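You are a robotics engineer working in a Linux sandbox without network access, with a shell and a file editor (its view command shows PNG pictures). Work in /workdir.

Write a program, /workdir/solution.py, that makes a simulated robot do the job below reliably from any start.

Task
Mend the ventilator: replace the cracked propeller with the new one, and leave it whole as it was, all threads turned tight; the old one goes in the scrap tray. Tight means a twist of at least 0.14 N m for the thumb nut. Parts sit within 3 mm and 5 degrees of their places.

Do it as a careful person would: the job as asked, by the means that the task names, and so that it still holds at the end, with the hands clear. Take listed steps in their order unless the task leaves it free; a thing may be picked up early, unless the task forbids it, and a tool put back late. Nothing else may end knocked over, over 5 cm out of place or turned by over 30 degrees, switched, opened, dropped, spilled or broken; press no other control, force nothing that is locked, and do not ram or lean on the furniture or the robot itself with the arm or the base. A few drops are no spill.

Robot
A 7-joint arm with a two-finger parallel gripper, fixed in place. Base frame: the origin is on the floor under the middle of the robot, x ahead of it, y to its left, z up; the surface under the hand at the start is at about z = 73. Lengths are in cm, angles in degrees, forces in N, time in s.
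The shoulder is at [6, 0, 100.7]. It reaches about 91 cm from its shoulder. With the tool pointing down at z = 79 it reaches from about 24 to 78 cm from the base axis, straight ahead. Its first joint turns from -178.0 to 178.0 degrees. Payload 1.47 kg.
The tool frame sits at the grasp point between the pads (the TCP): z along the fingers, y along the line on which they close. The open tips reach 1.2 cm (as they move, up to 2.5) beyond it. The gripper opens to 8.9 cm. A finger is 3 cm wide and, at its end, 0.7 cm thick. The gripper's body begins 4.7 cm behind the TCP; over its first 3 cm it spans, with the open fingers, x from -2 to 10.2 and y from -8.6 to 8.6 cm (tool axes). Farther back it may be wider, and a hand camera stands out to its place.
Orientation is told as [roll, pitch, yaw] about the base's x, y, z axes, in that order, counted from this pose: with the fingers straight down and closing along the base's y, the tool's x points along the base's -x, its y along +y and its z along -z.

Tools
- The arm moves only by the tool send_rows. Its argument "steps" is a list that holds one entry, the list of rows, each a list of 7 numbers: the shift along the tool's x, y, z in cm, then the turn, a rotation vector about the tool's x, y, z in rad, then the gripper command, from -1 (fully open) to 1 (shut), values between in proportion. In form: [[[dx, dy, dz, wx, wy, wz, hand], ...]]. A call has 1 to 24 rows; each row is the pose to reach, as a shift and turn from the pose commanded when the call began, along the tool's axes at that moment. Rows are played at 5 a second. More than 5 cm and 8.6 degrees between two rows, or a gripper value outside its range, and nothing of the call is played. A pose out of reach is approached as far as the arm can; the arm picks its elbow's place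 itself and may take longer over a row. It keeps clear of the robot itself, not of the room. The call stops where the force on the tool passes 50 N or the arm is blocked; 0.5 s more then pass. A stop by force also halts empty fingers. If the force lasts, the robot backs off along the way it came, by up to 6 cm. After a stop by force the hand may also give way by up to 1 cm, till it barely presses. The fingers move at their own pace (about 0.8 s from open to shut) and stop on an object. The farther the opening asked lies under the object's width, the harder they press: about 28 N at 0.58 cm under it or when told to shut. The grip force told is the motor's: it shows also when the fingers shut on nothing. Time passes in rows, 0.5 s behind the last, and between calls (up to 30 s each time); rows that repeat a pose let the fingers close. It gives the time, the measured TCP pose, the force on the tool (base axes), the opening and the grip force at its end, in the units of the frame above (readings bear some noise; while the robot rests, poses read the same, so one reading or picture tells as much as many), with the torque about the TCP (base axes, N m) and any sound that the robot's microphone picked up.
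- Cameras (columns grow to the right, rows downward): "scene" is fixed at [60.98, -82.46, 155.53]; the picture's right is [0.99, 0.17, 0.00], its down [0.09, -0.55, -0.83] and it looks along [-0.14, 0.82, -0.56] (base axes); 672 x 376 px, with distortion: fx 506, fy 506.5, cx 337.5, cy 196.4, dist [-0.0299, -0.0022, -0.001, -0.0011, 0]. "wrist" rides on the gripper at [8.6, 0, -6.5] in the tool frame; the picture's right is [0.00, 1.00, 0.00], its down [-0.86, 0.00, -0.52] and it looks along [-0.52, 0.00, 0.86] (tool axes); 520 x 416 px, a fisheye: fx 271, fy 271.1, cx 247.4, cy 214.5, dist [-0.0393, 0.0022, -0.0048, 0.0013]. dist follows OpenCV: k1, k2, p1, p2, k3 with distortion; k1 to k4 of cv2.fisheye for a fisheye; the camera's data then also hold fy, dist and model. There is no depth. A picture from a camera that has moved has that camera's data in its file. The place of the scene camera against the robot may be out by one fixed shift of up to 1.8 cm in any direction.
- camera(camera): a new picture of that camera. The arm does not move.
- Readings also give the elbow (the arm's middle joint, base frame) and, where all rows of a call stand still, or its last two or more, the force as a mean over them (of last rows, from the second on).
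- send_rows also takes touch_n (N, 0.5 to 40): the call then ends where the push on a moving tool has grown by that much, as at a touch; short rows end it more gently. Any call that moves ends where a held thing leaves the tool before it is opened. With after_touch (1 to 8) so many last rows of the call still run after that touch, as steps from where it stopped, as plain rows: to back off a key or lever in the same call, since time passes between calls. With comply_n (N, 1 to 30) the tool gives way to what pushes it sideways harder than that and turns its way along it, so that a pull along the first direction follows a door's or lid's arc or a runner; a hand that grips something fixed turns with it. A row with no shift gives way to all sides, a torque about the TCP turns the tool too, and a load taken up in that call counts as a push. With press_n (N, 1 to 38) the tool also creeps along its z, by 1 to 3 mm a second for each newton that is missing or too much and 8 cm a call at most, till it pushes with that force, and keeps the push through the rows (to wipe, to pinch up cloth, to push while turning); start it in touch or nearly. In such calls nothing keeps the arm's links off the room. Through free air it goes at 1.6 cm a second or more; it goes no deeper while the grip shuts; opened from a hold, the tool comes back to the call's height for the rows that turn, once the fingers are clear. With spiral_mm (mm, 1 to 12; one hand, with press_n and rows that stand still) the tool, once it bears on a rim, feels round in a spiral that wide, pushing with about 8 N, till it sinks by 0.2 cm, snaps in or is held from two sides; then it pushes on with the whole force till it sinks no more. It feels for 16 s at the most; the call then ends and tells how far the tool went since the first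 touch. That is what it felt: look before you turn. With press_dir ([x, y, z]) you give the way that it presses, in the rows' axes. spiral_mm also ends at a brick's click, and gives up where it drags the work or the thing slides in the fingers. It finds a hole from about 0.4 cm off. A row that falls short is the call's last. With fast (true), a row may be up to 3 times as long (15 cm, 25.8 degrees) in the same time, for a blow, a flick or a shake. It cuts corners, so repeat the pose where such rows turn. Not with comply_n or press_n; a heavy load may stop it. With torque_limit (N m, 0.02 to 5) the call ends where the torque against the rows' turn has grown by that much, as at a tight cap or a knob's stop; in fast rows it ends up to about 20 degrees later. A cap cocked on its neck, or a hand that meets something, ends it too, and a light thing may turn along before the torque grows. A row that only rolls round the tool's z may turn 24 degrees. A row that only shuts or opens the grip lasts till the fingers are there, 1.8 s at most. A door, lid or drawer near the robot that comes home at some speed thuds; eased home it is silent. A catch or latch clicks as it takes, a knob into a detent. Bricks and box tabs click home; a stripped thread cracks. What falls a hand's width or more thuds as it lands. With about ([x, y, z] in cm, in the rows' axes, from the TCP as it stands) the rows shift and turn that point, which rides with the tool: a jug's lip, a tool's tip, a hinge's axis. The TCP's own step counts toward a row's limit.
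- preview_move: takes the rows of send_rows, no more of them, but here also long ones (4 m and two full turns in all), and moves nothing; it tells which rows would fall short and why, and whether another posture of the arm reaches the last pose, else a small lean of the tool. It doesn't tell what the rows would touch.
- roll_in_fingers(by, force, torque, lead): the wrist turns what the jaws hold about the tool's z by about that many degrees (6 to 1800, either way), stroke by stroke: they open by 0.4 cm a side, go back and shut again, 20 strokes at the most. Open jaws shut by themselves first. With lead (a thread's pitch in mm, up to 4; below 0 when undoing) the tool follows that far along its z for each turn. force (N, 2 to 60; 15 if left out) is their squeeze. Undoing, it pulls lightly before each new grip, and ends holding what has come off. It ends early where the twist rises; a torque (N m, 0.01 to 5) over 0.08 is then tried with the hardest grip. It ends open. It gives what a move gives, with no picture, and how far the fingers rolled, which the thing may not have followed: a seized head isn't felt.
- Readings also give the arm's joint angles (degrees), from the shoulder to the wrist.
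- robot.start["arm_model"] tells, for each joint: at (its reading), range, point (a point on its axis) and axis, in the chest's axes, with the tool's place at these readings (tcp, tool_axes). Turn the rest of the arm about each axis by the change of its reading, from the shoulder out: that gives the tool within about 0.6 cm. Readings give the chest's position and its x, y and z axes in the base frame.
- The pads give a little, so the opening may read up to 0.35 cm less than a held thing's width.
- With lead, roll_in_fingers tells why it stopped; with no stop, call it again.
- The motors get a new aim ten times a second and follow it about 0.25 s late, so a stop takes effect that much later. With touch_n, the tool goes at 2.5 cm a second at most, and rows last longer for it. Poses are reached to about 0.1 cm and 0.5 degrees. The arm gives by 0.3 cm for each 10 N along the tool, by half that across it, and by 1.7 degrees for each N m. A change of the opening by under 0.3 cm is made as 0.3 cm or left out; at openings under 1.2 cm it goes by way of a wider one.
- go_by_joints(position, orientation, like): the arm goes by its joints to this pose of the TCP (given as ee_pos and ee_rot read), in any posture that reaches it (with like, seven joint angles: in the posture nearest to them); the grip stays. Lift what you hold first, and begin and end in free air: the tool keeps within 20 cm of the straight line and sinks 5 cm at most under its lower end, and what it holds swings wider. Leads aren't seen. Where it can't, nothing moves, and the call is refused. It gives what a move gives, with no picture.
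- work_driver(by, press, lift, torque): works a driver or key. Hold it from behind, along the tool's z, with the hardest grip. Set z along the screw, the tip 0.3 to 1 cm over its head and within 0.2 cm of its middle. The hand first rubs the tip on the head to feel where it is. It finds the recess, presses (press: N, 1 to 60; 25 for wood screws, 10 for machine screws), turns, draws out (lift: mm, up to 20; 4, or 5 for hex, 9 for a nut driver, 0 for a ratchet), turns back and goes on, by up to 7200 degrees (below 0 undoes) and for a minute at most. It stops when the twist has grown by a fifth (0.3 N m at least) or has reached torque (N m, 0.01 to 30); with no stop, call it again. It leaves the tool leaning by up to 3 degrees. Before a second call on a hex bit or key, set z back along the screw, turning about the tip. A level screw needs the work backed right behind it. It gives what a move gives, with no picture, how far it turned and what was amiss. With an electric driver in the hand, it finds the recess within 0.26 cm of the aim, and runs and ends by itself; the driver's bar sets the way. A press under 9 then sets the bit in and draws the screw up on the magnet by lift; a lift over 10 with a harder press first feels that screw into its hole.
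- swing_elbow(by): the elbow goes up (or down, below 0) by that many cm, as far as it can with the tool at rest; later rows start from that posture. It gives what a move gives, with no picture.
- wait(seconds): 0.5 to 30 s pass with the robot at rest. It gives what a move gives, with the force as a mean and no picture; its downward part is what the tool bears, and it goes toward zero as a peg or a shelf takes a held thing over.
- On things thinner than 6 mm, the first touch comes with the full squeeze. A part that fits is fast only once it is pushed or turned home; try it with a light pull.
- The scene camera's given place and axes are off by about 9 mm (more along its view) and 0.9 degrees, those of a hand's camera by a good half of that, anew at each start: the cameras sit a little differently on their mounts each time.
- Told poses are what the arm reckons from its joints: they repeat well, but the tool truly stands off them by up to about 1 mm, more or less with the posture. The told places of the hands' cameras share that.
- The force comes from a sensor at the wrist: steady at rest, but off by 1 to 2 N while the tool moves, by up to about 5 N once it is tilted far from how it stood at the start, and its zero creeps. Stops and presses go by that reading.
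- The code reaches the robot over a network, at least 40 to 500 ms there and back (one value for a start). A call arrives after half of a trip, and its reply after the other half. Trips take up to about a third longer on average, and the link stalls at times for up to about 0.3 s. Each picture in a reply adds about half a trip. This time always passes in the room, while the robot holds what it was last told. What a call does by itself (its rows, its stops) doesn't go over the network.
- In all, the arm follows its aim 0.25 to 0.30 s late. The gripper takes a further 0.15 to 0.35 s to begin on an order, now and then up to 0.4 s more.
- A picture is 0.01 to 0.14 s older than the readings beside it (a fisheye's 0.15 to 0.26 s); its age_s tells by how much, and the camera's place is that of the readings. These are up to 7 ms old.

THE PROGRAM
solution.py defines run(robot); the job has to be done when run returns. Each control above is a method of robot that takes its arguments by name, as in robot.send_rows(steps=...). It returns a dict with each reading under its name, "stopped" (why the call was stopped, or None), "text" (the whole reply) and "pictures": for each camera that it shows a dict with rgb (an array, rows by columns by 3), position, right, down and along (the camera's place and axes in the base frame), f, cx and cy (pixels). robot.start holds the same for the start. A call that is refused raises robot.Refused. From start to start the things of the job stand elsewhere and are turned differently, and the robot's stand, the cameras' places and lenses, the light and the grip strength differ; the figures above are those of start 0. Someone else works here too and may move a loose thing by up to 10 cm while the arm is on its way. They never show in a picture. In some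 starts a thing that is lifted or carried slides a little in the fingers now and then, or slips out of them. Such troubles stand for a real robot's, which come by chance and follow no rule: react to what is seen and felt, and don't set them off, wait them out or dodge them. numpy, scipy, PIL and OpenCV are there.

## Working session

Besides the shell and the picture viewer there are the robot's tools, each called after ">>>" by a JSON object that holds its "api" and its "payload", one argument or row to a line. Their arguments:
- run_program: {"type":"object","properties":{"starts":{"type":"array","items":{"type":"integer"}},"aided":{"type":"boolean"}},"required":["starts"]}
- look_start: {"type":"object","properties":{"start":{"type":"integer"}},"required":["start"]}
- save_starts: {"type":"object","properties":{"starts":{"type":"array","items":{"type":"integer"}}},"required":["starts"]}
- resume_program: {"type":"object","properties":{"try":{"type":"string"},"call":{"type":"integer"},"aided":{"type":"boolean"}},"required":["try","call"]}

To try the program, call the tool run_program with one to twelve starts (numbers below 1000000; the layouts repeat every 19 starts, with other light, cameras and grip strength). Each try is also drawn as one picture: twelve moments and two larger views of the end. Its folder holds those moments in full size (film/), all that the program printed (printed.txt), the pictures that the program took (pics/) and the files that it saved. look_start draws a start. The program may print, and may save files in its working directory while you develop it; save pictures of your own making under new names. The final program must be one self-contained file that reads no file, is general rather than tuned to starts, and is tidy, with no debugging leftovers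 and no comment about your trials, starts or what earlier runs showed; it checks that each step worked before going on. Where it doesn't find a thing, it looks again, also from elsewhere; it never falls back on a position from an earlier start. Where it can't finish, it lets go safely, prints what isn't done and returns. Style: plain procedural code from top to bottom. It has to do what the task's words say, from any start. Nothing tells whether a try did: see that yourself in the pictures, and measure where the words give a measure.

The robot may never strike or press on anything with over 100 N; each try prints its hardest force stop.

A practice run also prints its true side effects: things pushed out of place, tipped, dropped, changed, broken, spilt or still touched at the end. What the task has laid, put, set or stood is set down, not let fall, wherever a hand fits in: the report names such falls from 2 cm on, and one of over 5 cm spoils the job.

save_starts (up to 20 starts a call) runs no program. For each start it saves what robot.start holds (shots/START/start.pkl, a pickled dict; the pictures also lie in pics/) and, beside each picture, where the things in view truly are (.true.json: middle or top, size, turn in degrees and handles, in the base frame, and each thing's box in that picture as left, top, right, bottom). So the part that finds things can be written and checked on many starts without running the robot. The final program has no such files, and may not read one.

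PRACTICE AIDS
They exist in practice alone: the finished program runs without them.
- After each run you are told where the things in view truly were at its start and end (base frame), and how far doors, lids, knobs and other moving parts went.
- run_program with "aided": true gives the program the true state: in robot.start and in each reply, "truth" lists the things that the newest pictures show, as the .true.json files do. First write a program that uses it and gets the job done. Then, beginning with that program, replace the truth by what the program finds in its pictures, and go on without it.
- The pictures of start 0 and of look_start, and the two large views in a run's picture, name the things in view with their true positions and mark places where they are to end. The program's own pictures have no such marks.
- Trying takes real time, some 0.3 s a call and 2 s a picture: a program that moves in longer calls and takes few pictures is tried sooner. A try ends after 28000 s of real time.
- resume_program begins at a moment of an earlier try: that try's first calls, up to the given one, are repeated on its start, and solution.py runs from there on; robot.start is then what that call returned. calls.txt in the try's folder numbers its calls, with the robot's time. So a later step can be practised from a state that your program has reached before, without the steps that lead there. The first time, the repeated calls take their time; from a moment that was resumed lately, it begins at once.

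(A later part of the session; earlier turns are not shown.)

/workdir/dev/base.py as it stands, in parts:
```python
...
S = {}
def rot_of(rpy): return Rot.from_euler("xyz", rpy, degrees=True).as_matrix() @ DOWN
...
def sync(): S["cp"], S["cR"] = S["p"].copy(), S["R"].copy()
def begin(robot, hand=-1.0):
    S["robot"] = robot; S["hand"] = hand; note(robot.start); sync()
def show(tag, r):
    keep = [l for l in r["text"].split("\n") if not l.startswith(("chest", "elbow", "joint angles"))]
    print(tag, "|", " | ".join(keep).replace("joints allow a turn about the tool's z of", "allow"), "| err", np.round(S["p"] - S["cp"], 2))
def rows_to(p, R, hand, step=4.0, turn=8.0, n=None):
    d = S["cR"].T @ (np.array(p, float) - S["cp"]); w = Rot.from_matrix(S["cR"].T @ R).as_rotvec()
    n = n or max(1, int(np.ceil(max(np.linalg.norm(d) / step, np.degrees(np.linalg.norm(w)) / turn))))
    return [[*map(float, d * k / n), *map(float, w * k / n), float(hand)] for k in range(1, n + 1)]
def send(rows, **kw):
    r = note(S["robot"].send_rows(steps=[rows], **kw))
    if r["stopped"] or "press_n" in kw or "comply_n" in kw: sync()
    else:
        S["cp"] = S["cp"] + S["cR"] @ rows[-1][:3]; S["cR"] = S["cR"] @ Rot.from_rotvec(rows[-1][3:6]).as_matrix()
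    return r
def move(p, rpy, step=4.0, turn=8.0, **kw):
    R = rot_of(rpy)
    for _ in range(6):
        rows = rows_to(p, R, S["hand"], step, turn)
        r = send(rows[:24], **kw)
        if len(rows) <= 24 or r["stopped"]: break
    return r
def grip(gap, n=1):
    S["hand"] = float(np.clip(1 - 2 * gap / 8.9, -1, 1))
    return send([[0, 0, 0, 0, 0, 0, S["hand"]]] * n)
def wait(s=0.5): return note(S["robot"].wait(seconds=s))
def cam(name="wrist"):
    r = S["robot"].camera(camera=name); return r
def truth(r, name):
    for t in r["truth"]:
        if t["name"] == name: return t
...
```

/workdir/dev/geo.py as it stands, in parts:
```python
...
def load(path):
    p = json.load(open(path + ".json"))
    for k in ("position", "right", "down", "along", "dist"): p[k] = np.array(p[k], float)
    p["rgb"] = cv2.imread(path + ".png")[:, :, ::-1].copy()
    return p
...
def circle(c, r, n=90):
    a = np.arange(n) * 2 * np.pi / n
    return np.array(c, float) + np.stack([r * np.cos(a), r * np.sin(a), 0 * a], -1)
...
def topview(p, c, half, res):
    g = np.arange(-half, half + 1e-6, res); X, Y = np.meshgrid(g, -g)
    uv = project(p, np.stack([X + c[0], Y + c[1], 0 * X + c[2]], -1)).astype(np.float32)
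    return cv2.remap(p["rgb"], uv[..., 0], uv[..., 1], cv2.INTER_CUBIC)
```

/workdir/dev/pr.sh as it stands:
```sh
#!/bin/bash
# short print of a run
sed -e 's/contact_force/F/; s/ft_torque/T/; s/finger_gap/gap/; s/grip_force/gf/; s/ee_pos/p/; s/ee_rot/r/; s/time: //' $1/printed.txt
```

View /workdir/pics/c.png

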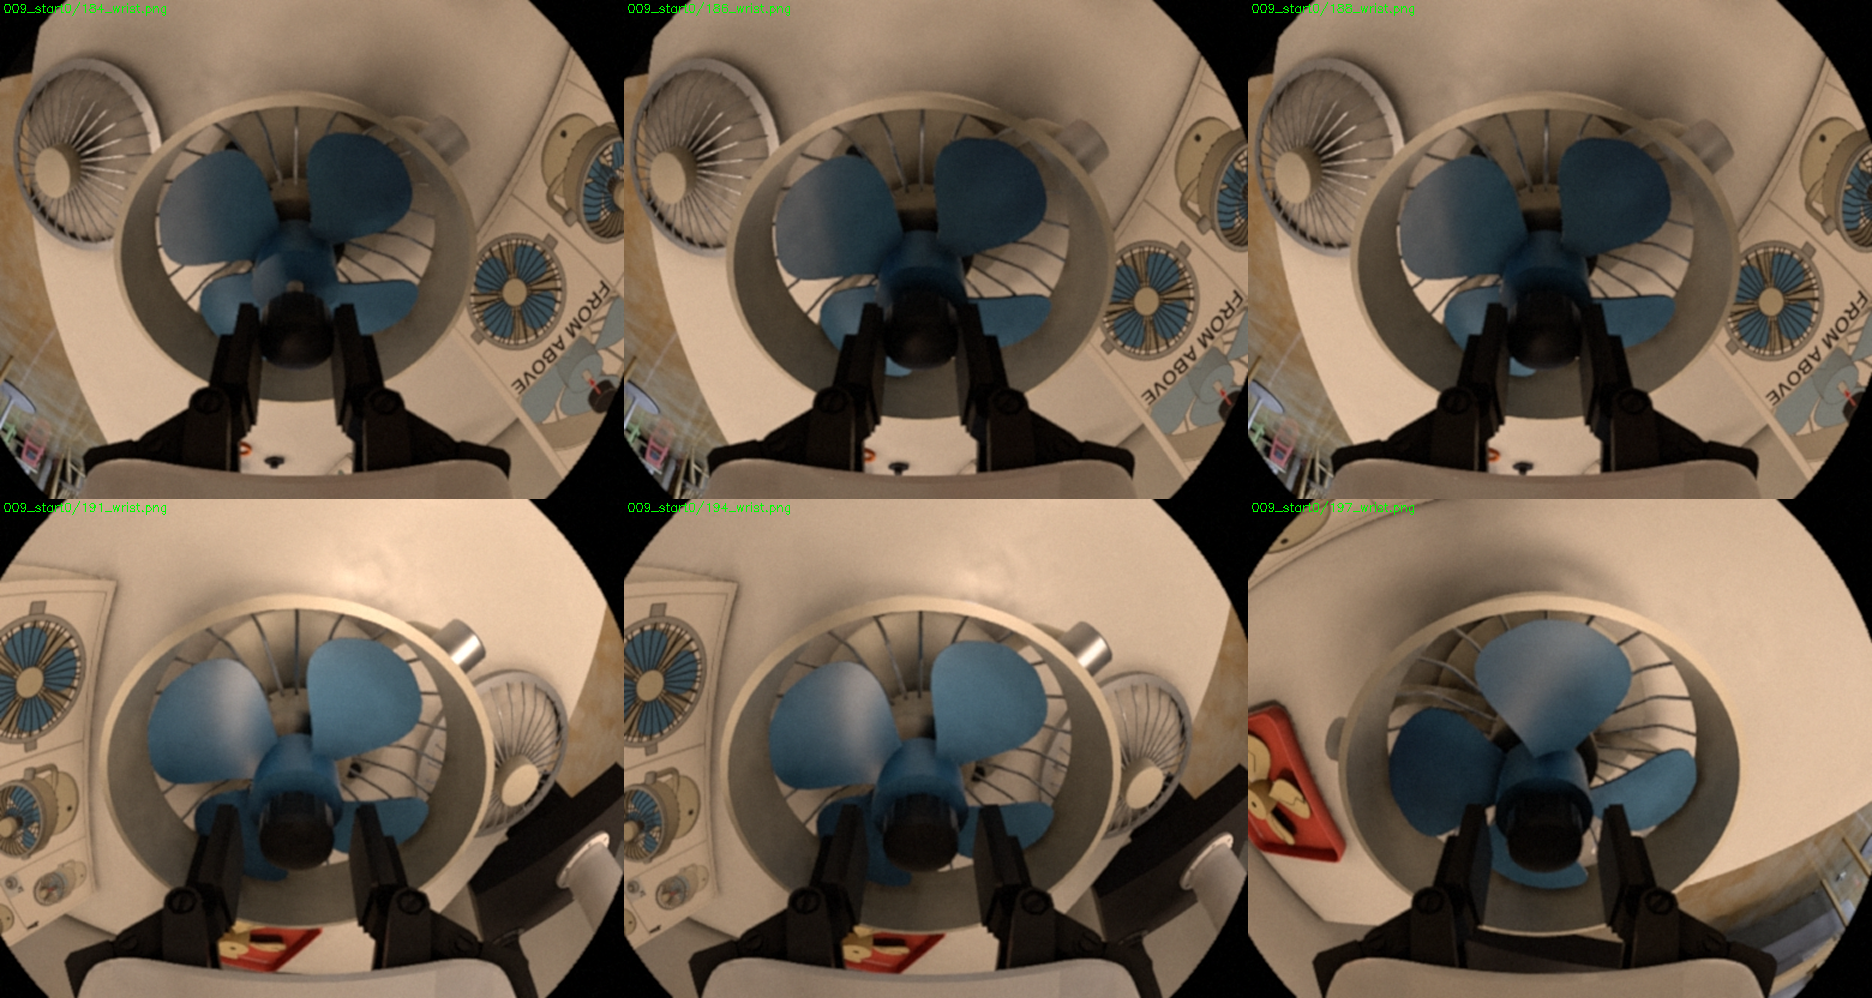

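```bash
cd /workdir; cat > dev/e8.py <<'EOF'
def fine(p, rpy):
    for _ in range(3):
        sync(); r = move(p, rpy)
        if np.linalg.norm(S["p"] - p) < 0.04: break
    return r
def brief(tag, r): print(tag, r["ee_pos"], r["ee_rot"], r.get("mean force", r["contact_force"]), r["ft_torque"], r["finger_gap"], r["stopped"], r.get("heard"))
def run(robot):
    begin(robot, 0.0); wait(); sync()
    v = np.array([51.2, 29.4]); g = [37.1, 15.0]
    move([*v, 87.95], [0, 0, -100]); brief("m", fine([*v, 87.95], [0, 0, -60]))
    brief("g", grip(0))
    for k in range(1, 15):
        brief("turn %d" % (3 * k), send([[0, 0, 0, 0, 0, np.radians(3), 1]]))
        if abs(S["r"]["ft_torque"][2]) > 0.4: break
    print(truth(cam(), "thumb nut"))
    grip(6.5)
    move([*v, 97], [0, 0, -60]); move([*g, 97], [0, 0, 0]); move([*g, 81], [0, 0, 0]); fine([*g, 78.2], [0, 0, 0])
    brief("g", grip(0)); move([*g, 95], [0, 0, 0], step=2); move([*v, 95], [0, 0, 0]); brief("m", fine([*v, 92.5], [0, 0, 0])); print(truth(cam(), "wire guard"))
    brief("touch", move([*v, 89.5], [0, 0, 0], step=0.2, touch_n=3)); print(truth(cam(), "wire guard"))
    for k in range(10):
        brief("push", send([[0, 0, 0.15, 0, 0, 0, 1]]))
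        if S["r"]["contact_force"][2] > 30: break
    print(truth(cam(), "wire guard"))
    grip(6.5); move([*v, 97], [0, 0, 0]); print(truth(cam(), "wire guard"))
EOF
cat dev/base.py dev/e8.py > solution.py; tail -1 runs/009_start0/calls.txt
```

```text
160 613.2 s camera
```

>>> {"api": "resume_program", "payload": {
  "try": "009_start0",
  "call": 160,
  "aided": true
}}

```text
start 0: the program ran to its end; ended at 663 s after 35 calls; force stops 0; side effects: none; picture: runs/010_start0/film.png
truly, at the start (base frame, cm): ventilator middle [51.2, 29.4, 79.6], turned -76.0 degrees; new propeller middle [70.1, 5.3, 74.6], turned 91.0 degrees; thumb nut middle [51.2, 29.4, 86.1], turned -76.0 degrees; wire guard middle [51.2, 29.4, 87.5], turned -76.0 degrees; cracked propeller middle [51.2, 29.4, 83.4], turned -76.0 degrees; scrap top [28.0, 53.3, 73.4], turned -55.0 degrees
truly, at the end (base frame, cm): ventilator middle [51.2, 29.4, 79.6], turned -76.0 degrees; new propeller middle [51.3, 29.4, 83.4], turned 103.0 degrees; thumb nut middle [51.2, 29.4, 86.1], turned -72.0 degrees; wire guard middle [51.3, 29.4, 87.6], turned -76.0 degrees; cracked propeller middle [28.0, 53.3, 75.0], turned -76.0 degrees; scrap top [28.0, 53.3, 73.4], turned -55.0 degrees; ventilator leaflet middle [63.0, 57.8, 86.3], turned -54.0 degrees; scrap tray middle [28.0, 53.3, 74.2], turned -55.0 degrees
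m [51.22, 29.4, 87.98] [0.1, 0.2, -60.3] [0.7, -0.4, -0.6] [0.06, 0.07, 0.01] 4.44 None None
g [51.17, 29.4, 87.98] [0.1, 0.2, -60.2] [-0.35, -0.77, -0.1] [0.01, 0.08, 0.02] 2.96 None None
turn 3 [51.15, 29.42, 87.98] [0.1, 0.1, -62.1] [-0.4, -0.9, -0.4] [0.02, 0.0, 0.5] 2.96 None None
{'name': 'thumb nut', 'centre': [51.2, 29.4, 86.1], 'size': [3.0, 3.0, 2.1], 'yaw': -72.0, 'tilt': 0, 'foot_top_z': [85.0, 87.1]}
g [37.1, 14.97, 78.19] [-0.1, 0.2, -0.2] [-0.11, -0.57, 0.23] [0.4, 0.01, 0.09] 4.32 None None
m [51.27, 29.37, 92.5] [-0.1, 0.0, -0.2] [0.3, -0.6, -1.1] [0.08, 0.04, 0.01] 4.32 None None
{'name': 'wire guard', 'centre': [51.2, 29.4, 89.5], 'size': [18.4, 18.4, 4.4], 'yaw': -76.0, 'tilt': 0, 'foot_top_z': [87.3, 91.8]}
touch [51.24, 29.38, 90.6] [-0.1, 0.0, -0.2] [0.0, -0.4, 0.0] [0.08, 0.0, 0.0] 4.32 stopped in row 12: the force on the tool changed by as much as was asked; the commanded pose now lies on the row's line, as far along as the tool got None
{'name': 'wire guard', 'centre': [51.2, 29.4, 87.6], 'size': [18.4, 18.4, 4.4], 'yaw': -76.0, 'tilt': 0, 'foot_top_z': [85.4, 89.8]}
push [51.25, 29.38, 90.6] [-0.1, 0.0, -0.2] [-0.4, -0.5, 1.8] [0.04, -0.01, 0.01] 4.32 None None
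push [51.27, 29.4, 90.6] [-0.1, 0.0, -0.2] [-1.0, -1.2, 5.5] [0.02, 0.06, 0.01] 4.32 None None
push [51.28, 29.4, 90.6] [-0.1, -0.1, -0.2] [-0.3, -1.4, 6.6] [0.01, 0.05, 0.02] 4.32 None None
push [51.28, 29.4, 90.59] [-0.1, -0.2, -0.3] [-1.5, -2.3, 9.8] [-0.01, 0.08, 0.01] 4.32 None None
push [51.29, 29.4, 90.59] [-0.1, -0.2, -0.3] [-2.3, -2.8, 11.5] [-0.03, 0.08, 0.01] 4.32 None None
push [51.27, 29.42, 90.61] [-0.1, -0.3, -0.3] [-3.9, -3.9, 14.9] [-0.05, 0.11, 0.01] 4.32 None None
push [51.27, 29.42, 90.6] [-0.1, -0.3, -0.3] [-4.7, -4.5, 16.6] [-0.06, 0.12, 0.02] 4.32 None None
push [51.28, 29.42, 90.6] [-0.1, -0.4, -0.3] [-5.9, -5.2, 19.3] [-0.09, 0.16, 0.0] 4.32 None None
push [51.29, 29.43, 90.6] [-0.1, -0.4, -0.3] [-7.0, -6.0, 21.6] [-0.12, 0.13, 0.01] 4.32 None None
push [51.29, 29.43, 90.6] [-0.1, -0.4, -0.3] [-7.6, -6.5, 23.1] [-0.12, 0.17, 0.01] 4.32 None None
{'name': 'wire guard', 'centre': [51.3, 29.4, 87.6], 'size': [18.4, 18.4, 4.4], 'yaw': -76.0, 'tilt': 0, 'foot_top_z': [85.4, 89.8]}
{'name': 'wire guard', 'centre': [51.3, 29.4, 87.6], 'size': [18.4, 18.4, 4.4], 'yaw': -76.0, 'tilt': 0, 'foot_top_z': [85.4, 89.8]}
```

```bash
cd /workdir; R=$(ls -d runs/* | tail -1); dev/pr.sh $R | cut -c1-200 | head -24
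```

```text
m [51.22, 29.4, 87.98] [0.1, 0.2, -60.3] [0.7, -0.4, -0.6] [0.06, 0.07, 0.01] 4.44 None None
g [51.17, 29.4, 87.98] [0.1, 0.2, -60.2] [-0.35, -0.77, -0.1] [0.01, 0.08, 0.02] 2.96 None None
turn 3 [51.15, 29.42, 87.98] [0.1, 0.1, -62.1] [-0.4, -0.9, -0.4] [0.02, 0.0, 0.5] 2.96 None None
{'name': 'thumb nut', 'centre': [51.2, 29.4, 86.1], 'size': [3.0, 3.0, 2.1], 'yaw': -72.0, 'tilt': 0, 'foot_top_z': [85.0, 87.1]}
g [37.1, 14.97, 78.19] [-0.1, 0.2, -0.2] [-0.11, -0.57, 0.23] [0.4, 0.01, 0.09] 4.32 None None
m [51.27, 29.37, 92.5] [-0.1, 0.0, -0.2] [0.3, -0.6, -1.1] [0.08, 0.04, 0.01] 4.32 None None
{'name': 'wire guard', 'centre': [51.2, 29.4, 89.5], 'size': [18.4, 18.4, 4.4], 'yaw': -76.0, 'tilt': 0, 'foot_top_z': [87.3, 91.8]}
touch [51.24, 29.38, 90.6] [-0.1, 0.0, -0.2] [0.0, -0.4, 0.0] [0.08, 0.0, 0.0] 4.32 stopped in row 12: the force on the tool changed by as much as was asked; the commanded pose now lies on the row's l
{'name': 'wire guard', 'centre': [51.2, 29.4, 87.6], 'size': [18.4, 18.4, 4.4], 'yaw': -76.0, 'tilt': 0, 'foot_top_z': [85.4, 89.8]}
push [51.25, 29.38, 90.6] [-0.1, 0.0, -0.2] [-0.4, -0.5, 1.8] [0.04, -0.01, 0.01] 4.32 None None
push [51.27, 29.4, 90.6] [-0.1, 0.0, -0.2] [-1.0, -1.2, 5.5] [0.02, 0.06, 0.01] 4.32 None None
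push [51.28, 29.4, 90.6] [-0.1, -0.1, -0.2] [-0.3, -1.4, 6.6] [0.01, 0.05, 0.02] 4.32 None None
push [51.28, 29.4, 90.59] [-0.1, -0.2, -0.3] [-1.5, -2.3, 9.8] [-0.01, 0.08, 0.01] 4.32 None None
push [51.29, 29.4, 90.59] [-0.1, -0.2, -0.3] [-2.3, -2.8, 11.5] [-0.03, 0.08, 0.01] 4.32 None None
push [51.27, 29.42, 90.61] [-0.1, -0.3, -0.3] [-3.9, -3.9, 14.9] [-0.05, 0.11, 0.01] 4.32 None None
push [51.27, 29.42, 90.6] [-0.1, -0.3, -0.3] [-4.7, -4.5, 16.6] [-0.06, 0.12, 0.02] 4.32 None None
push [51.28, 29.42, 90.6] [-0.1, -0.4, -0.3] [-5.9, -5.2, 19.3] [-0.09, 0.16, 0.0] 4.32 None None
push [51.29, 29.43, 90.6] [-0.1, -0.4, -0.3] [-7.0, -6.0, 21.6] [-0.12, 0.13, 0.01] 4.32 None None
push [51.29, 29.43, 90.6] [-0.1, -0.4, -0.3] [-7.6, -6.5, 23.1] [-0.12, 0.17, 0.01] 4.32 None None
{'name': 'wire guard', 'centre': [51.3, 29.4, 87.6], 'size': [18.4, 18.4, 4.4], 'yaw': -76.0, 'tilt': 0, 'foot_top_z': [85.4, 89.8]}
{'name': 'wire guard', 'centre': [51.3, 29.4, 87.6], 'size': [18.4, 18.4, 4.4], 'yaw': -76.0, 'tilt': 0, 'foot_top_z': [85.4, 89.8]}
```

```bash
cd /workdir; cat > dev/e8.py <<'EOF'
def fine(p, rpy):
    for _ in range(3):
        sync(); r = move(p, rpy)
        if np.linalg.norm(S["p"] - p) < 0.04: break
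    return r
def brief(tag, r): print(tag, r["ee_pos"], r["ee_rot"], r.get("mean force", r["contact_force"]), r["ft_torque"], r["finger_gap"], str(r["stopped"])[:30], r.get("heard"), "heard" in r["text"])
def run(robot):
    begin(robot, 0.0); wait(); sync()
    v = np.array([51.2, 29.4]); g = [37.1, 15.0]
    move([*v, 87.95], [0, 0, -100]);grip(6.5)
    move([*v, 97], [0, 0, -60]); move([*g, 97], [0, 0, 0]); move([*g, 81], [0, 0, 0]); fine([*g, 78.2], [0, 0, 0])
    brief("g", grip(0)); move([*g, 95], [0, 0, 0], step=2); move([*v, 95], [0, 0, 0]); brief("m", fine([*v, 92.5], [0, 0, 0])); print(truth(cam(), "wire guard"))
    brief("touch", move([*v, 89.5], [0, 0, 0], step=0.2, touch_n=3)); print(truth(cam(), "wire guard"))
    for f in (10, 20, 26, 32, 37):
        brief("press %d" % f, send([[0, 0, 0, 0, 0, 0, 1]] * 8, press_n=f, comply_n=3))
    print(truth(cam(), "wire guard"))
    for k in range(14):
        brief("pull", send([[0, 0, -0.15, 0, 0, 0, 1]]))
        if "heard" in S["r"]["text"]: break
    print(truth(cam(), "wire guard"))
EOF
cat dev/base.py dev/e8.py > solution.py
```

```text
(no output)
```

>>> {"api": "resume_program", "payload": {
  "try": "009_start0",
  "call": 160,
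  "aided": true
}}

```text
start 0: the program ran to its end; ended at 674 s after 38 calls; force stops 0; side effects: df guard is still touched; picture: runs/011_start0/film.png
truly, at the start (base frame, cm): ventilator middle [51.2, 29.4, 79.6], turned -76.0 degrees; new propeller middle [70.1, 5.3, 74.6], turned 91.0 degrees; thumb nut middle [51.2, 29.4, 86.1], turned -76.0 degrees; wire guard middle [51.2, 29.4, 87.5], turned -76.0 degrees; cracked propeller middle [51.2, 29.4, 83.4], turned -76.0 degrees; scrap top [28.0, 53.3, 73.4], turned -55.0 degrees
truly, at the end (base frame, cm): ventilator middle [51.1, 29.3, 79.7], turned -76.0 degrees; new propeller middle [51.1, 29.3, 83.5], turned 102.0 degrees; thumb nut middle [51.1, 29.3, 86.2], turned -72.0 degrees; wire guard middle [51.1, 29.3, 87.6], turned -77.0 degrees; cracked propeller middle [28.0, 53.3, 75.0], turned -76.0 degrees; scrap top [28.0, 53.3, 73.4], turned -55.0 degrees; ventilator leaflet middle [63.0, 57.8, 86.3], turned -54.0 degrees; scrap tray middle [28.0, 53.3, 74.2], turned -55.0 degrees
]}
touch [51.28, 29.37, 90.59] [0.0, 0.2, 0.1] [1.1, -0.7, -0.4] [0.04, 0.02, 0.0] 4.32 stopped in row 12: the force o None False
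{'name': 'wire guard', 'centre': [51.2, 29.4, 87.6], 'size': [18.4, 18.4, 4.4], 'yaw': -76.0, 'tilt': 0, 'foot_top_z': [85.4, 89.9]}
press 10 [51.3, 29.4, 90.58] [0.0, -0.2, 0.1] [-0.23, -2.89, 8.19] [-0.09, 0.07, 0.01] 4.32 None None False
press 20 [51.32, 29.39, 90.57] [0.1, -0.7, 0.1] [-1.93, -3.05, 17.53] [-0.18, 0.1, 0.0] 4.32 None None False
press 26 [51.31, 29.38, 90.55] [0.3, -1.0, 0.1] [-1.75, -3.02, 24.06] [-0.11, 0.09, 0.01] 4.32 None None False
press 32 [51.29, 29.36, 90.36] [0.4, -1.3, 0.3] [-2.71, -3.18, 29.62] [-0.16, 0.11, 0.11] 4.32 None snap True
press 37 [51.28, 29.36, 90.35] [0.4, -1.5, 0.3] [-2.94, -2.85, 35.44] [-0.24, 0.14, 0.08] 4.32 None None False
{'name': 'wire guard', 'centre': [51.2, 29.4, 87.5], 'size': [18.4, 18.4, 4.4], 'yaw': -76.0, 'tilt': 0, 'foot_top_z': [85.3, 89.7]}
pull [51.28, 29.36, 90.35] [0.4, -1.5, 0.3] [-1.6, -1.6, 33.5] [-0.26, 0.1, 0.1] 4.32 None None False
pull [51.28, 29.36, 90.35] [0.4, -1.5, 0.3] [-0.9, -1.0, 32.0] [-0.24, 0.07, 0.08] 4.32 None None False
pull [51.28, 29.36, 90.35] [0.4, -1.4, 0.3] [0.8, 0.1, 28.4] [-0.17, 0.05, 0.08] 4.32 None None False
pull [51.28, 29.36, 90.35] [0.4, -1.4, 0.3] [1.4, 0.6, 26.9] [-0.17, 0.0, 0.06] 4.32 None None False
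pull [51.28, 29.36, 90.35] [0.4, -1.4, 0.3] [2.9, 1.5, 23.4] [-0.12, -0.03, 0.08] 4.32 None None False
pull [51.28, 29.36, 90.35] [0.4, -1.4, 0.3] [3.6, 2.2, 21.6] [-0.14, -0.04, 0.06] 4.32 None None False
pull [51.28, 29.35, 90.35] [0.4, -1.3, 0.3] [5.1, 3.2, 18.6] [-0.16, -0.1, 0.1] 4.32 None None False
pull [51.28, 29.35, 90.35] [0.4, -1.3, 0.3] [6.0, 3.8, 16.6] [-0.12, -0.09, 0.1] 4.32 None None False
pull [51.28, 29.35, 90.35] [0.4, -1.3, 0.3] [7.2, 4.8, 13.4] [-0.06, -0.17, 0.06] 4.32 None None False
pull [51.28, 29.35, 90.35] [0.4, -1.3, 0.3] [8.3, 5.4, 11.7] [-0.1, -0.13, 0.08] 4.32 None None False
pull [51.26, 29.33, 90.36] [0.5, -1.2, 0.3] [9.1, 5.8, 8.5] [0.0, -0.19, 0.08] 4.32 None None False
pull [51.22, 29.29, 90.41] [0.6, -1.2, 0.3] [8.7, 5.6, 7.7] [0.08, -0.23, 0.1] 4.32 None None False
pull [51.23, 29.29, 90.4] [0.6, -1.1, 0.2] [8.8, 4.6, 5.9] [0.14, -0.2, 0.06] 4.32 None None False
pull [51.13, 29.21, 90.44] [0.7, -1.0, 0.0] [8.3, 4.5, 3.8] [0.24, -0.25, 0.0] 4.32 None None False
{'name': 'wire guard', 'centre': [51.1, 29.3, 87.6], 'size': [18.4, 18.4, 4.4], 'yaw': -77.0, 'tilt': 1, 'foot_top_z': [85.3, 89.9]}
```

```bash
cd /workdir; cat > dev/maps.py <<'EOF'
import sys; sys.path.insert(0,'/workdir/dev')
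from geo import *
import pickle
tiles=[]
for s in range(19):
    d=pickle.load(open(f'/workdir/shots/{s}/start.pkl','rb'))
    T={x['name']:x for x in json.load(open(f'/workdir/shots/{s}/pics/000_scene.true.json'))['things']}
    m=d['arm_model']; P=np.array(m['point']); sh=P[0][:2]
    dist=lambda n,k='centre': round(float(np.linalg.norm(np.array(T[n][k][:2])-sh)),1)
    print(s,m['point'][0],np.round(np.linalg.norm(np.diff(P,axis=0),axis=1),1),d['joint angles'],'vent',dist('ventilator'),'prop',dist('new propeller'),'tray',dist('scrap','top'))
    im=topview(d['pictures']['scene'],(50,28,73),52,0.28)[:,:,::-1].copy()
    f=lambda p:(int((p[0]+2)/0.28),int((80-p[1])/0.28))
    cv2.circle(im,f(sh),int(72.5/0.28),(0,255,255),1)
    cv2.circle(im,f(T['ventilator']['centre']),int(9.2/0.28),(0,255,0),1)
    cv2.putText(im,str(s),(5,20),0,0.7,(0,255,0),2)
    tiles.append(im)
tiles.append(tiles[0]*0)
cv2.imwrite('/workdir/pics/a.png',np.vstack([np.hstack(tiles[i:i+5]) for i in range(0,20,5)]))
EOF
python3 dev/maps.py
```

```text
0 [6.0, 0.0, 0.0] [ 0.  29.3  5.2 35.1  0.  12.3] [68.8, -34.2, -33.0, 116.8, -17.9, 92.9, -140.3] vent 53.9 prop 64.3 tray 57.7
1 [6.0, 0.0, 0.0] [ 0.  29.3  5.2 35.1  0.  12.3] [42.2, -18.2, -0.1, 107.4, -0.1, 90.8, -137.9] vent 50.7 prop 72.0 tray 47.3
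2 [6.0, 0.0, 0.0] [ 0.  29.3  5.2 35.1  0.  12.3] [90.0, -30.8, -54.9, 115.0, -24.9, 84.5, -138.2] vent 47.1 prop 64.5 tray 46.0
3 [6.0, 0.0, 0.0] [ 0.  29.3  5.2 35.1  0.  12.3] [95.9, -38.7, -60.5, 118.6, -33.1, 84.1, -134.2] vent 57.8 prop 62.1 tray 56.0
4 [6.0, 0.0, 0.0] [ 0.  29.3  5.2 35.1  0.  12.3] [82.0, -41.1, -40.4, 114.0, -25.5, 98.7, -134.7] vent 55.5 prop 64.1 tray 53.1
5 [6.0, 0.0, 0.0] [ 0.  29.3  5.2 35.1  0.  12.3] [75.1, -14.4, 0.3, 112.2, 0.1, 82.2, -104.7] vent 66.7 prop 61.4 tray 52.6
6 [6.0, 0.0, 0.0] [ 0.  29.3  5.2 35.1  0.  12.3] [60.4, -15.9, 0.4, 114.8, 0.1, 81.1, -119.2] vent 61.2 prop 64.2 tray 64.7
7 [6.0, 0.0, 0.0] [ 0.  29.3  5.2 35.1  0.  12.3] [68.7, -33.8, -32.6, 115.0, -17.6, 94.2, -140.7] vent 52.2 prop 50.0 tray 51.8
8 [6.0, 0.0, 0.0] [ 0.  29.3  5.2 35.1  0.  12.3] [54.1, -14.4, -20.2, 115.8, -5.0, 77.9, -144.5] vent 64.8 prop 66.0 tray 59.2
9 [6.0, 0.0, 0.0] [ 0.  29.3  5.2 35.1  0.  12.3] [64.8, -25.4, 0.2, 127.9, 0.1, 77.5, -115.1] vent 61.0 prop 64.0 tray 59.1
10 [6.0, 0.0, 0.0] [ 0.  29.3  5.3 35.1  0.  12.3] [60.9, 1.0, 0.9, 88.2, 0.0, 90.8, -118.1] vent 48.8 prop 59.8 tray 47.9
11 [6.0, 0.0, 0.0] [ 0.  29.3  5.2 35.1  0.  12.3] [89.2, 6.6, 0.8, 81.0, -0.1, 92.5, -90.1] vent 62.8 prop 69.0 tray 69.4
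12 [6.0, 0.0, 0.0] [ 0.  29.3  5.2 35.1  0.  12.3] [92.5, -33.6, -67.3, 113.5, -31.0, 82.2, -146.2] vent 51.8 prop 55.7 tray 55.6
13 [6.0, 0.0, 0.0] [ 0.  29.3  5.3 35.1  0.  12.3] [53.6, -23.5, -12.7, 110.7, -5.1, 92.2, -138.3] vent 57.1 prop 59.7 tray 66.7
14 [6.0, 0.0, 0.0] [ 0.  29.3  5.2 35.1  0.  12.3] [70.4, -24.7, -33.7, 107.6, -13.5, 93.3, -141.7] vent 51.3 prop 62.8 tray 59.2
15 [6.0, 0.0, 0.0] [ 0.  29.3  5.2 35.1  0.  12.3] [77.2, -46.4, -42.9, 117.6, -29.9, 98.6, -140.4] vent 52.3 prop 50.5 tray 49.3
16 [6.0, 0.0, 0.0] [ 0.  29.3  5.2 35.1  0.  12.3] [97.2, 1.2, 1.4, 87.9, 0.0, 90.9, -81.4] vent 51.2 prop 50.0 tray 63.3
17 [6.0, 0.0, 0.0] [ 0.  29.3  5.3 35.1  0.  12.3] [83.8, -17.4, 0.3, 111.7, 0.1, 85.7, -96.0] vent 69.1 prop 76.8 tray 60.5
18 [6.0, 0.0, 0.0] [ 0.  29.3  5.3 35.1  0.  12.3] [83.1, -35.5, -52.5, 104.0, -27.7, 98.4, -148.0] vent 68.0 prop 67.7 tray 63.0
```

View /workdir/pics/a.png

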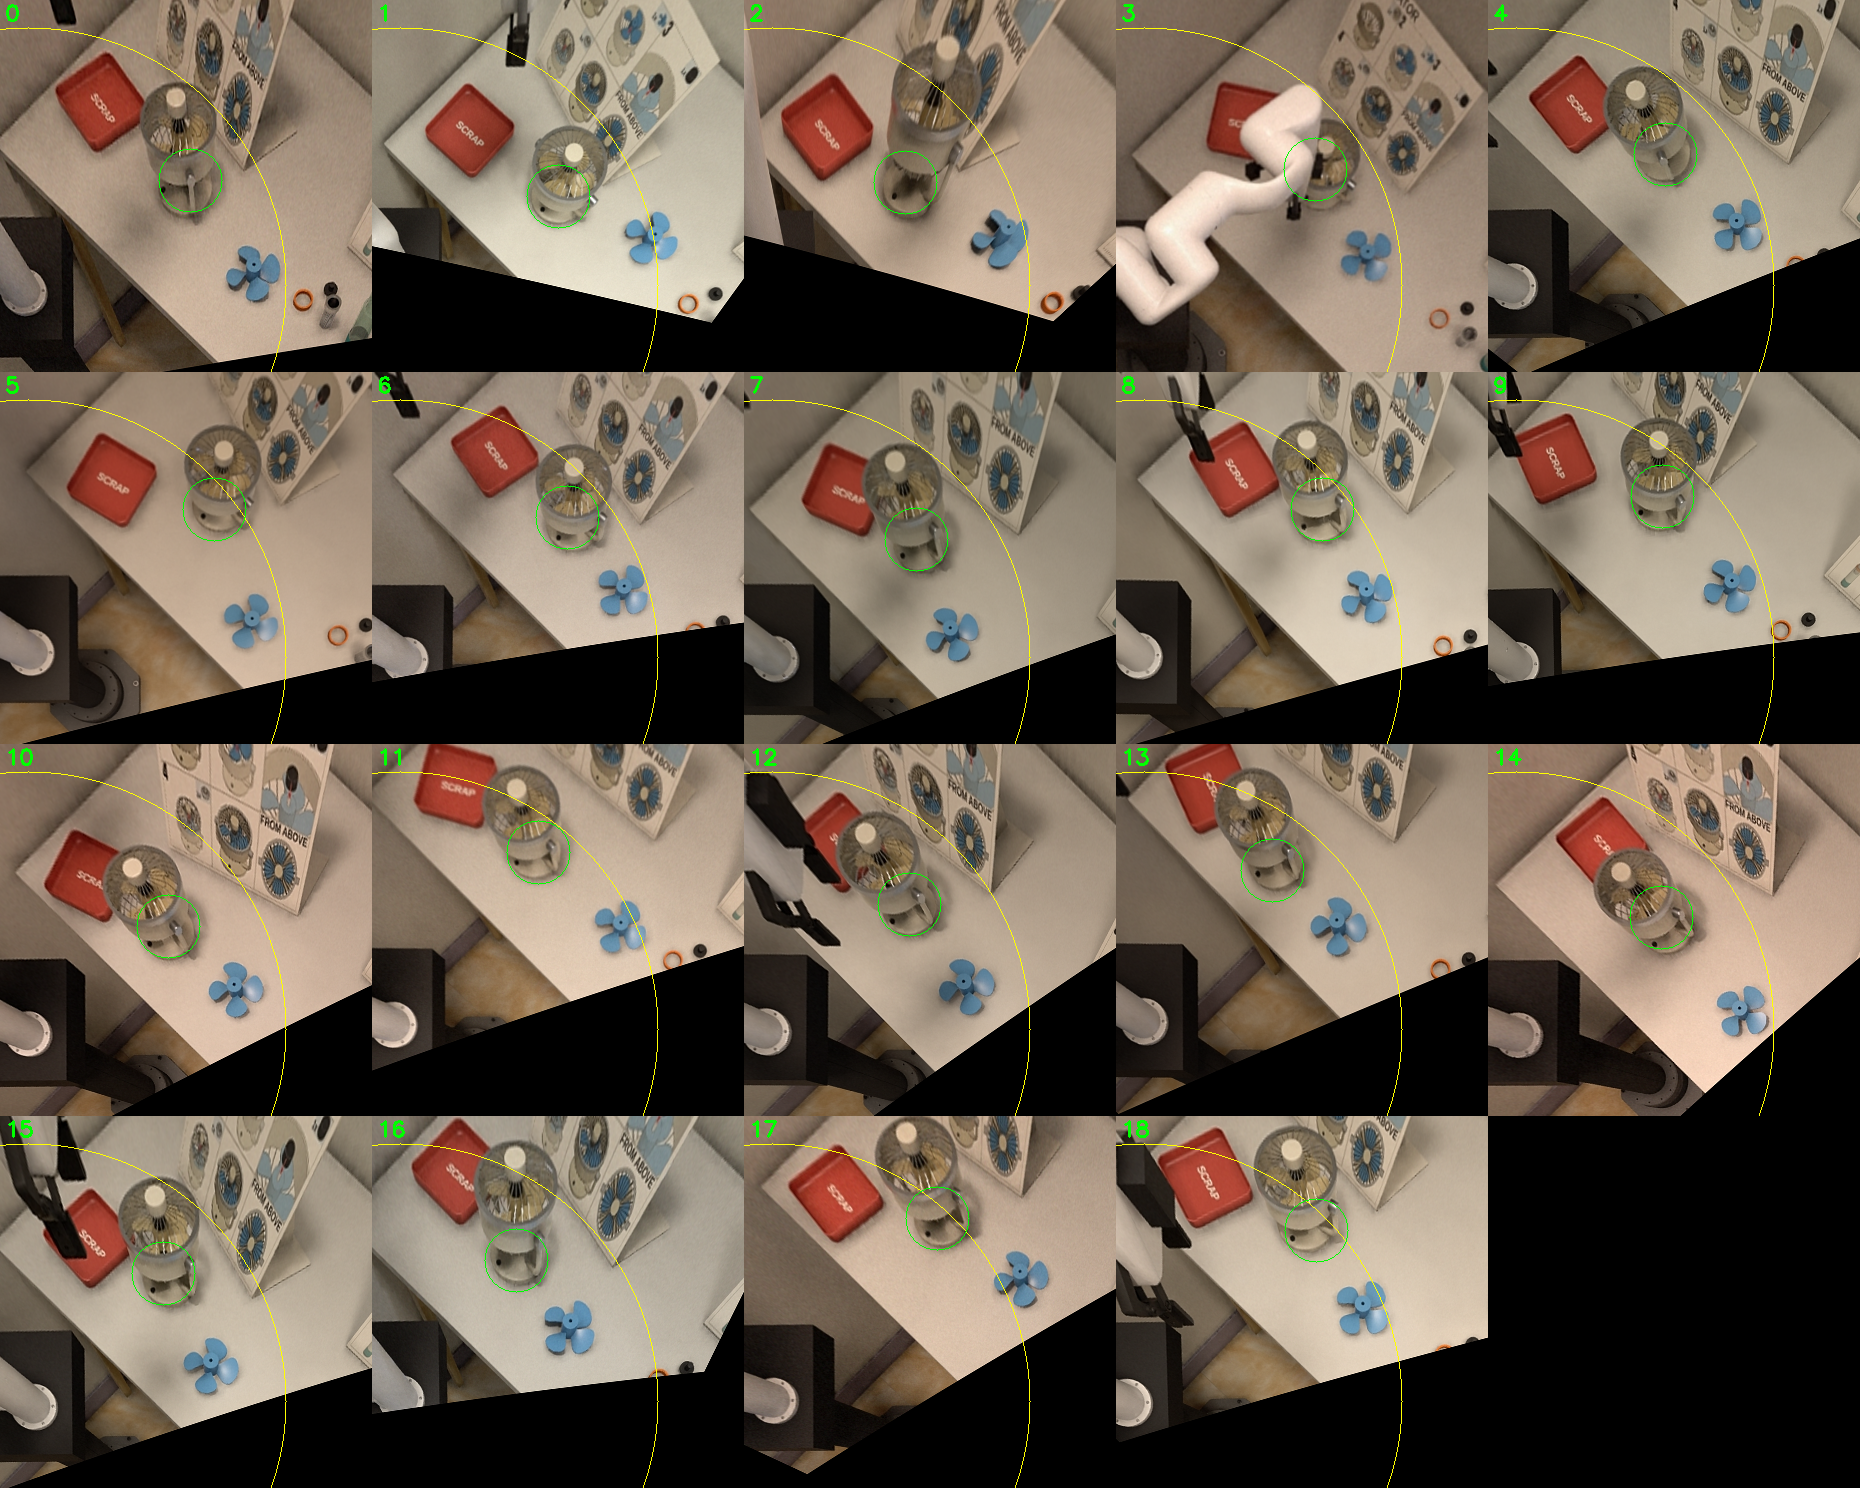

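```bash
cd /workdir; cat > dev/e9.py <<'EOF'
import pickle
SH = np.array([6.0, 0.0])
LOG = []
def az(p): return np.degrees(np.arctan2(p[1] - SH[1], p[0] - SH[0]))
def pol(a, r): return SH + r * np.array([np.cos(np.radians(a)), np.sin(np.radians(a))])
def within(p, z):
    lim = 7.6 + np.sqrt(63.0 ** 2 - (z - 76) ** 2)
    return pol(az(p), min(lim, np.linalg.norm(np.array(p[:2]) - SH)))
def go(p, rpy):
    R = rot_of(rpy)
    for _ in range(4):
        sync(); rows = rows_to(p, R, S["hand"], 4.5, 8.4)
        d = np.linalg.norm(S["p"] - p); w = Rot.from_matrix(S["R"].T @ R).as_rotvec()
        if d < 0.3 and np.degrees(np.linalg.norm(w)) < 1: break
        r = send((rows + [rows[-1]])[:24])
        if r["stopped"]: show("stop", r); break
def snap(tag):
    r = cam(); LOG.append(dict(tag=tag, pic=r["pictures"]["wrist"], p=S["p"], R=S["R"], gap=S["r"]["finger_gap"], truth=r["truth"], joints=S["r"]["joint angles"]))
def run(robot):
    begin(robot)
    v = np.array(truth(robot.start, "ventilator")["centre"])
    n = np.array(truth(robot.start, "new propeller")["centre"])
    t = np.array(truth(robot.start, "scrap")["top"])
    a = (az(n) + az(t)) / 2
    for d in (14, -14):
        go([*pol(a + d, 46), 112], [0, 0, a + d - 20]); snap("survey")
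    a = az(n)
    for yaw, z in ((-20, 96), (-20, 82), (-100, 81), (-185, 81), (-185, 94), (-100, 94)):
        go([*within(n, z), z], [0, 0, a + yaw]); snap("calib")
    a = az(v)
    go([*within(n, 97), 97], [0, 0, a - 90])
    go([*within(v, 97), 97], [0, 0, a - 90]); snap("guard")
    go([*within(v, 93), 93], [0, 0, a - 90]); snap("guard")
    go([*within(t, 97), 97], [0, 0, az(t) - 90]); snap("tray")
    pickle.dump(LOG, open("log.pkl", "wb"))
    print([l["joints"] for l in LOG][4])
EOF
cat dev/base.py dev/e9.py > solution.py
```

```text
(no output)
```

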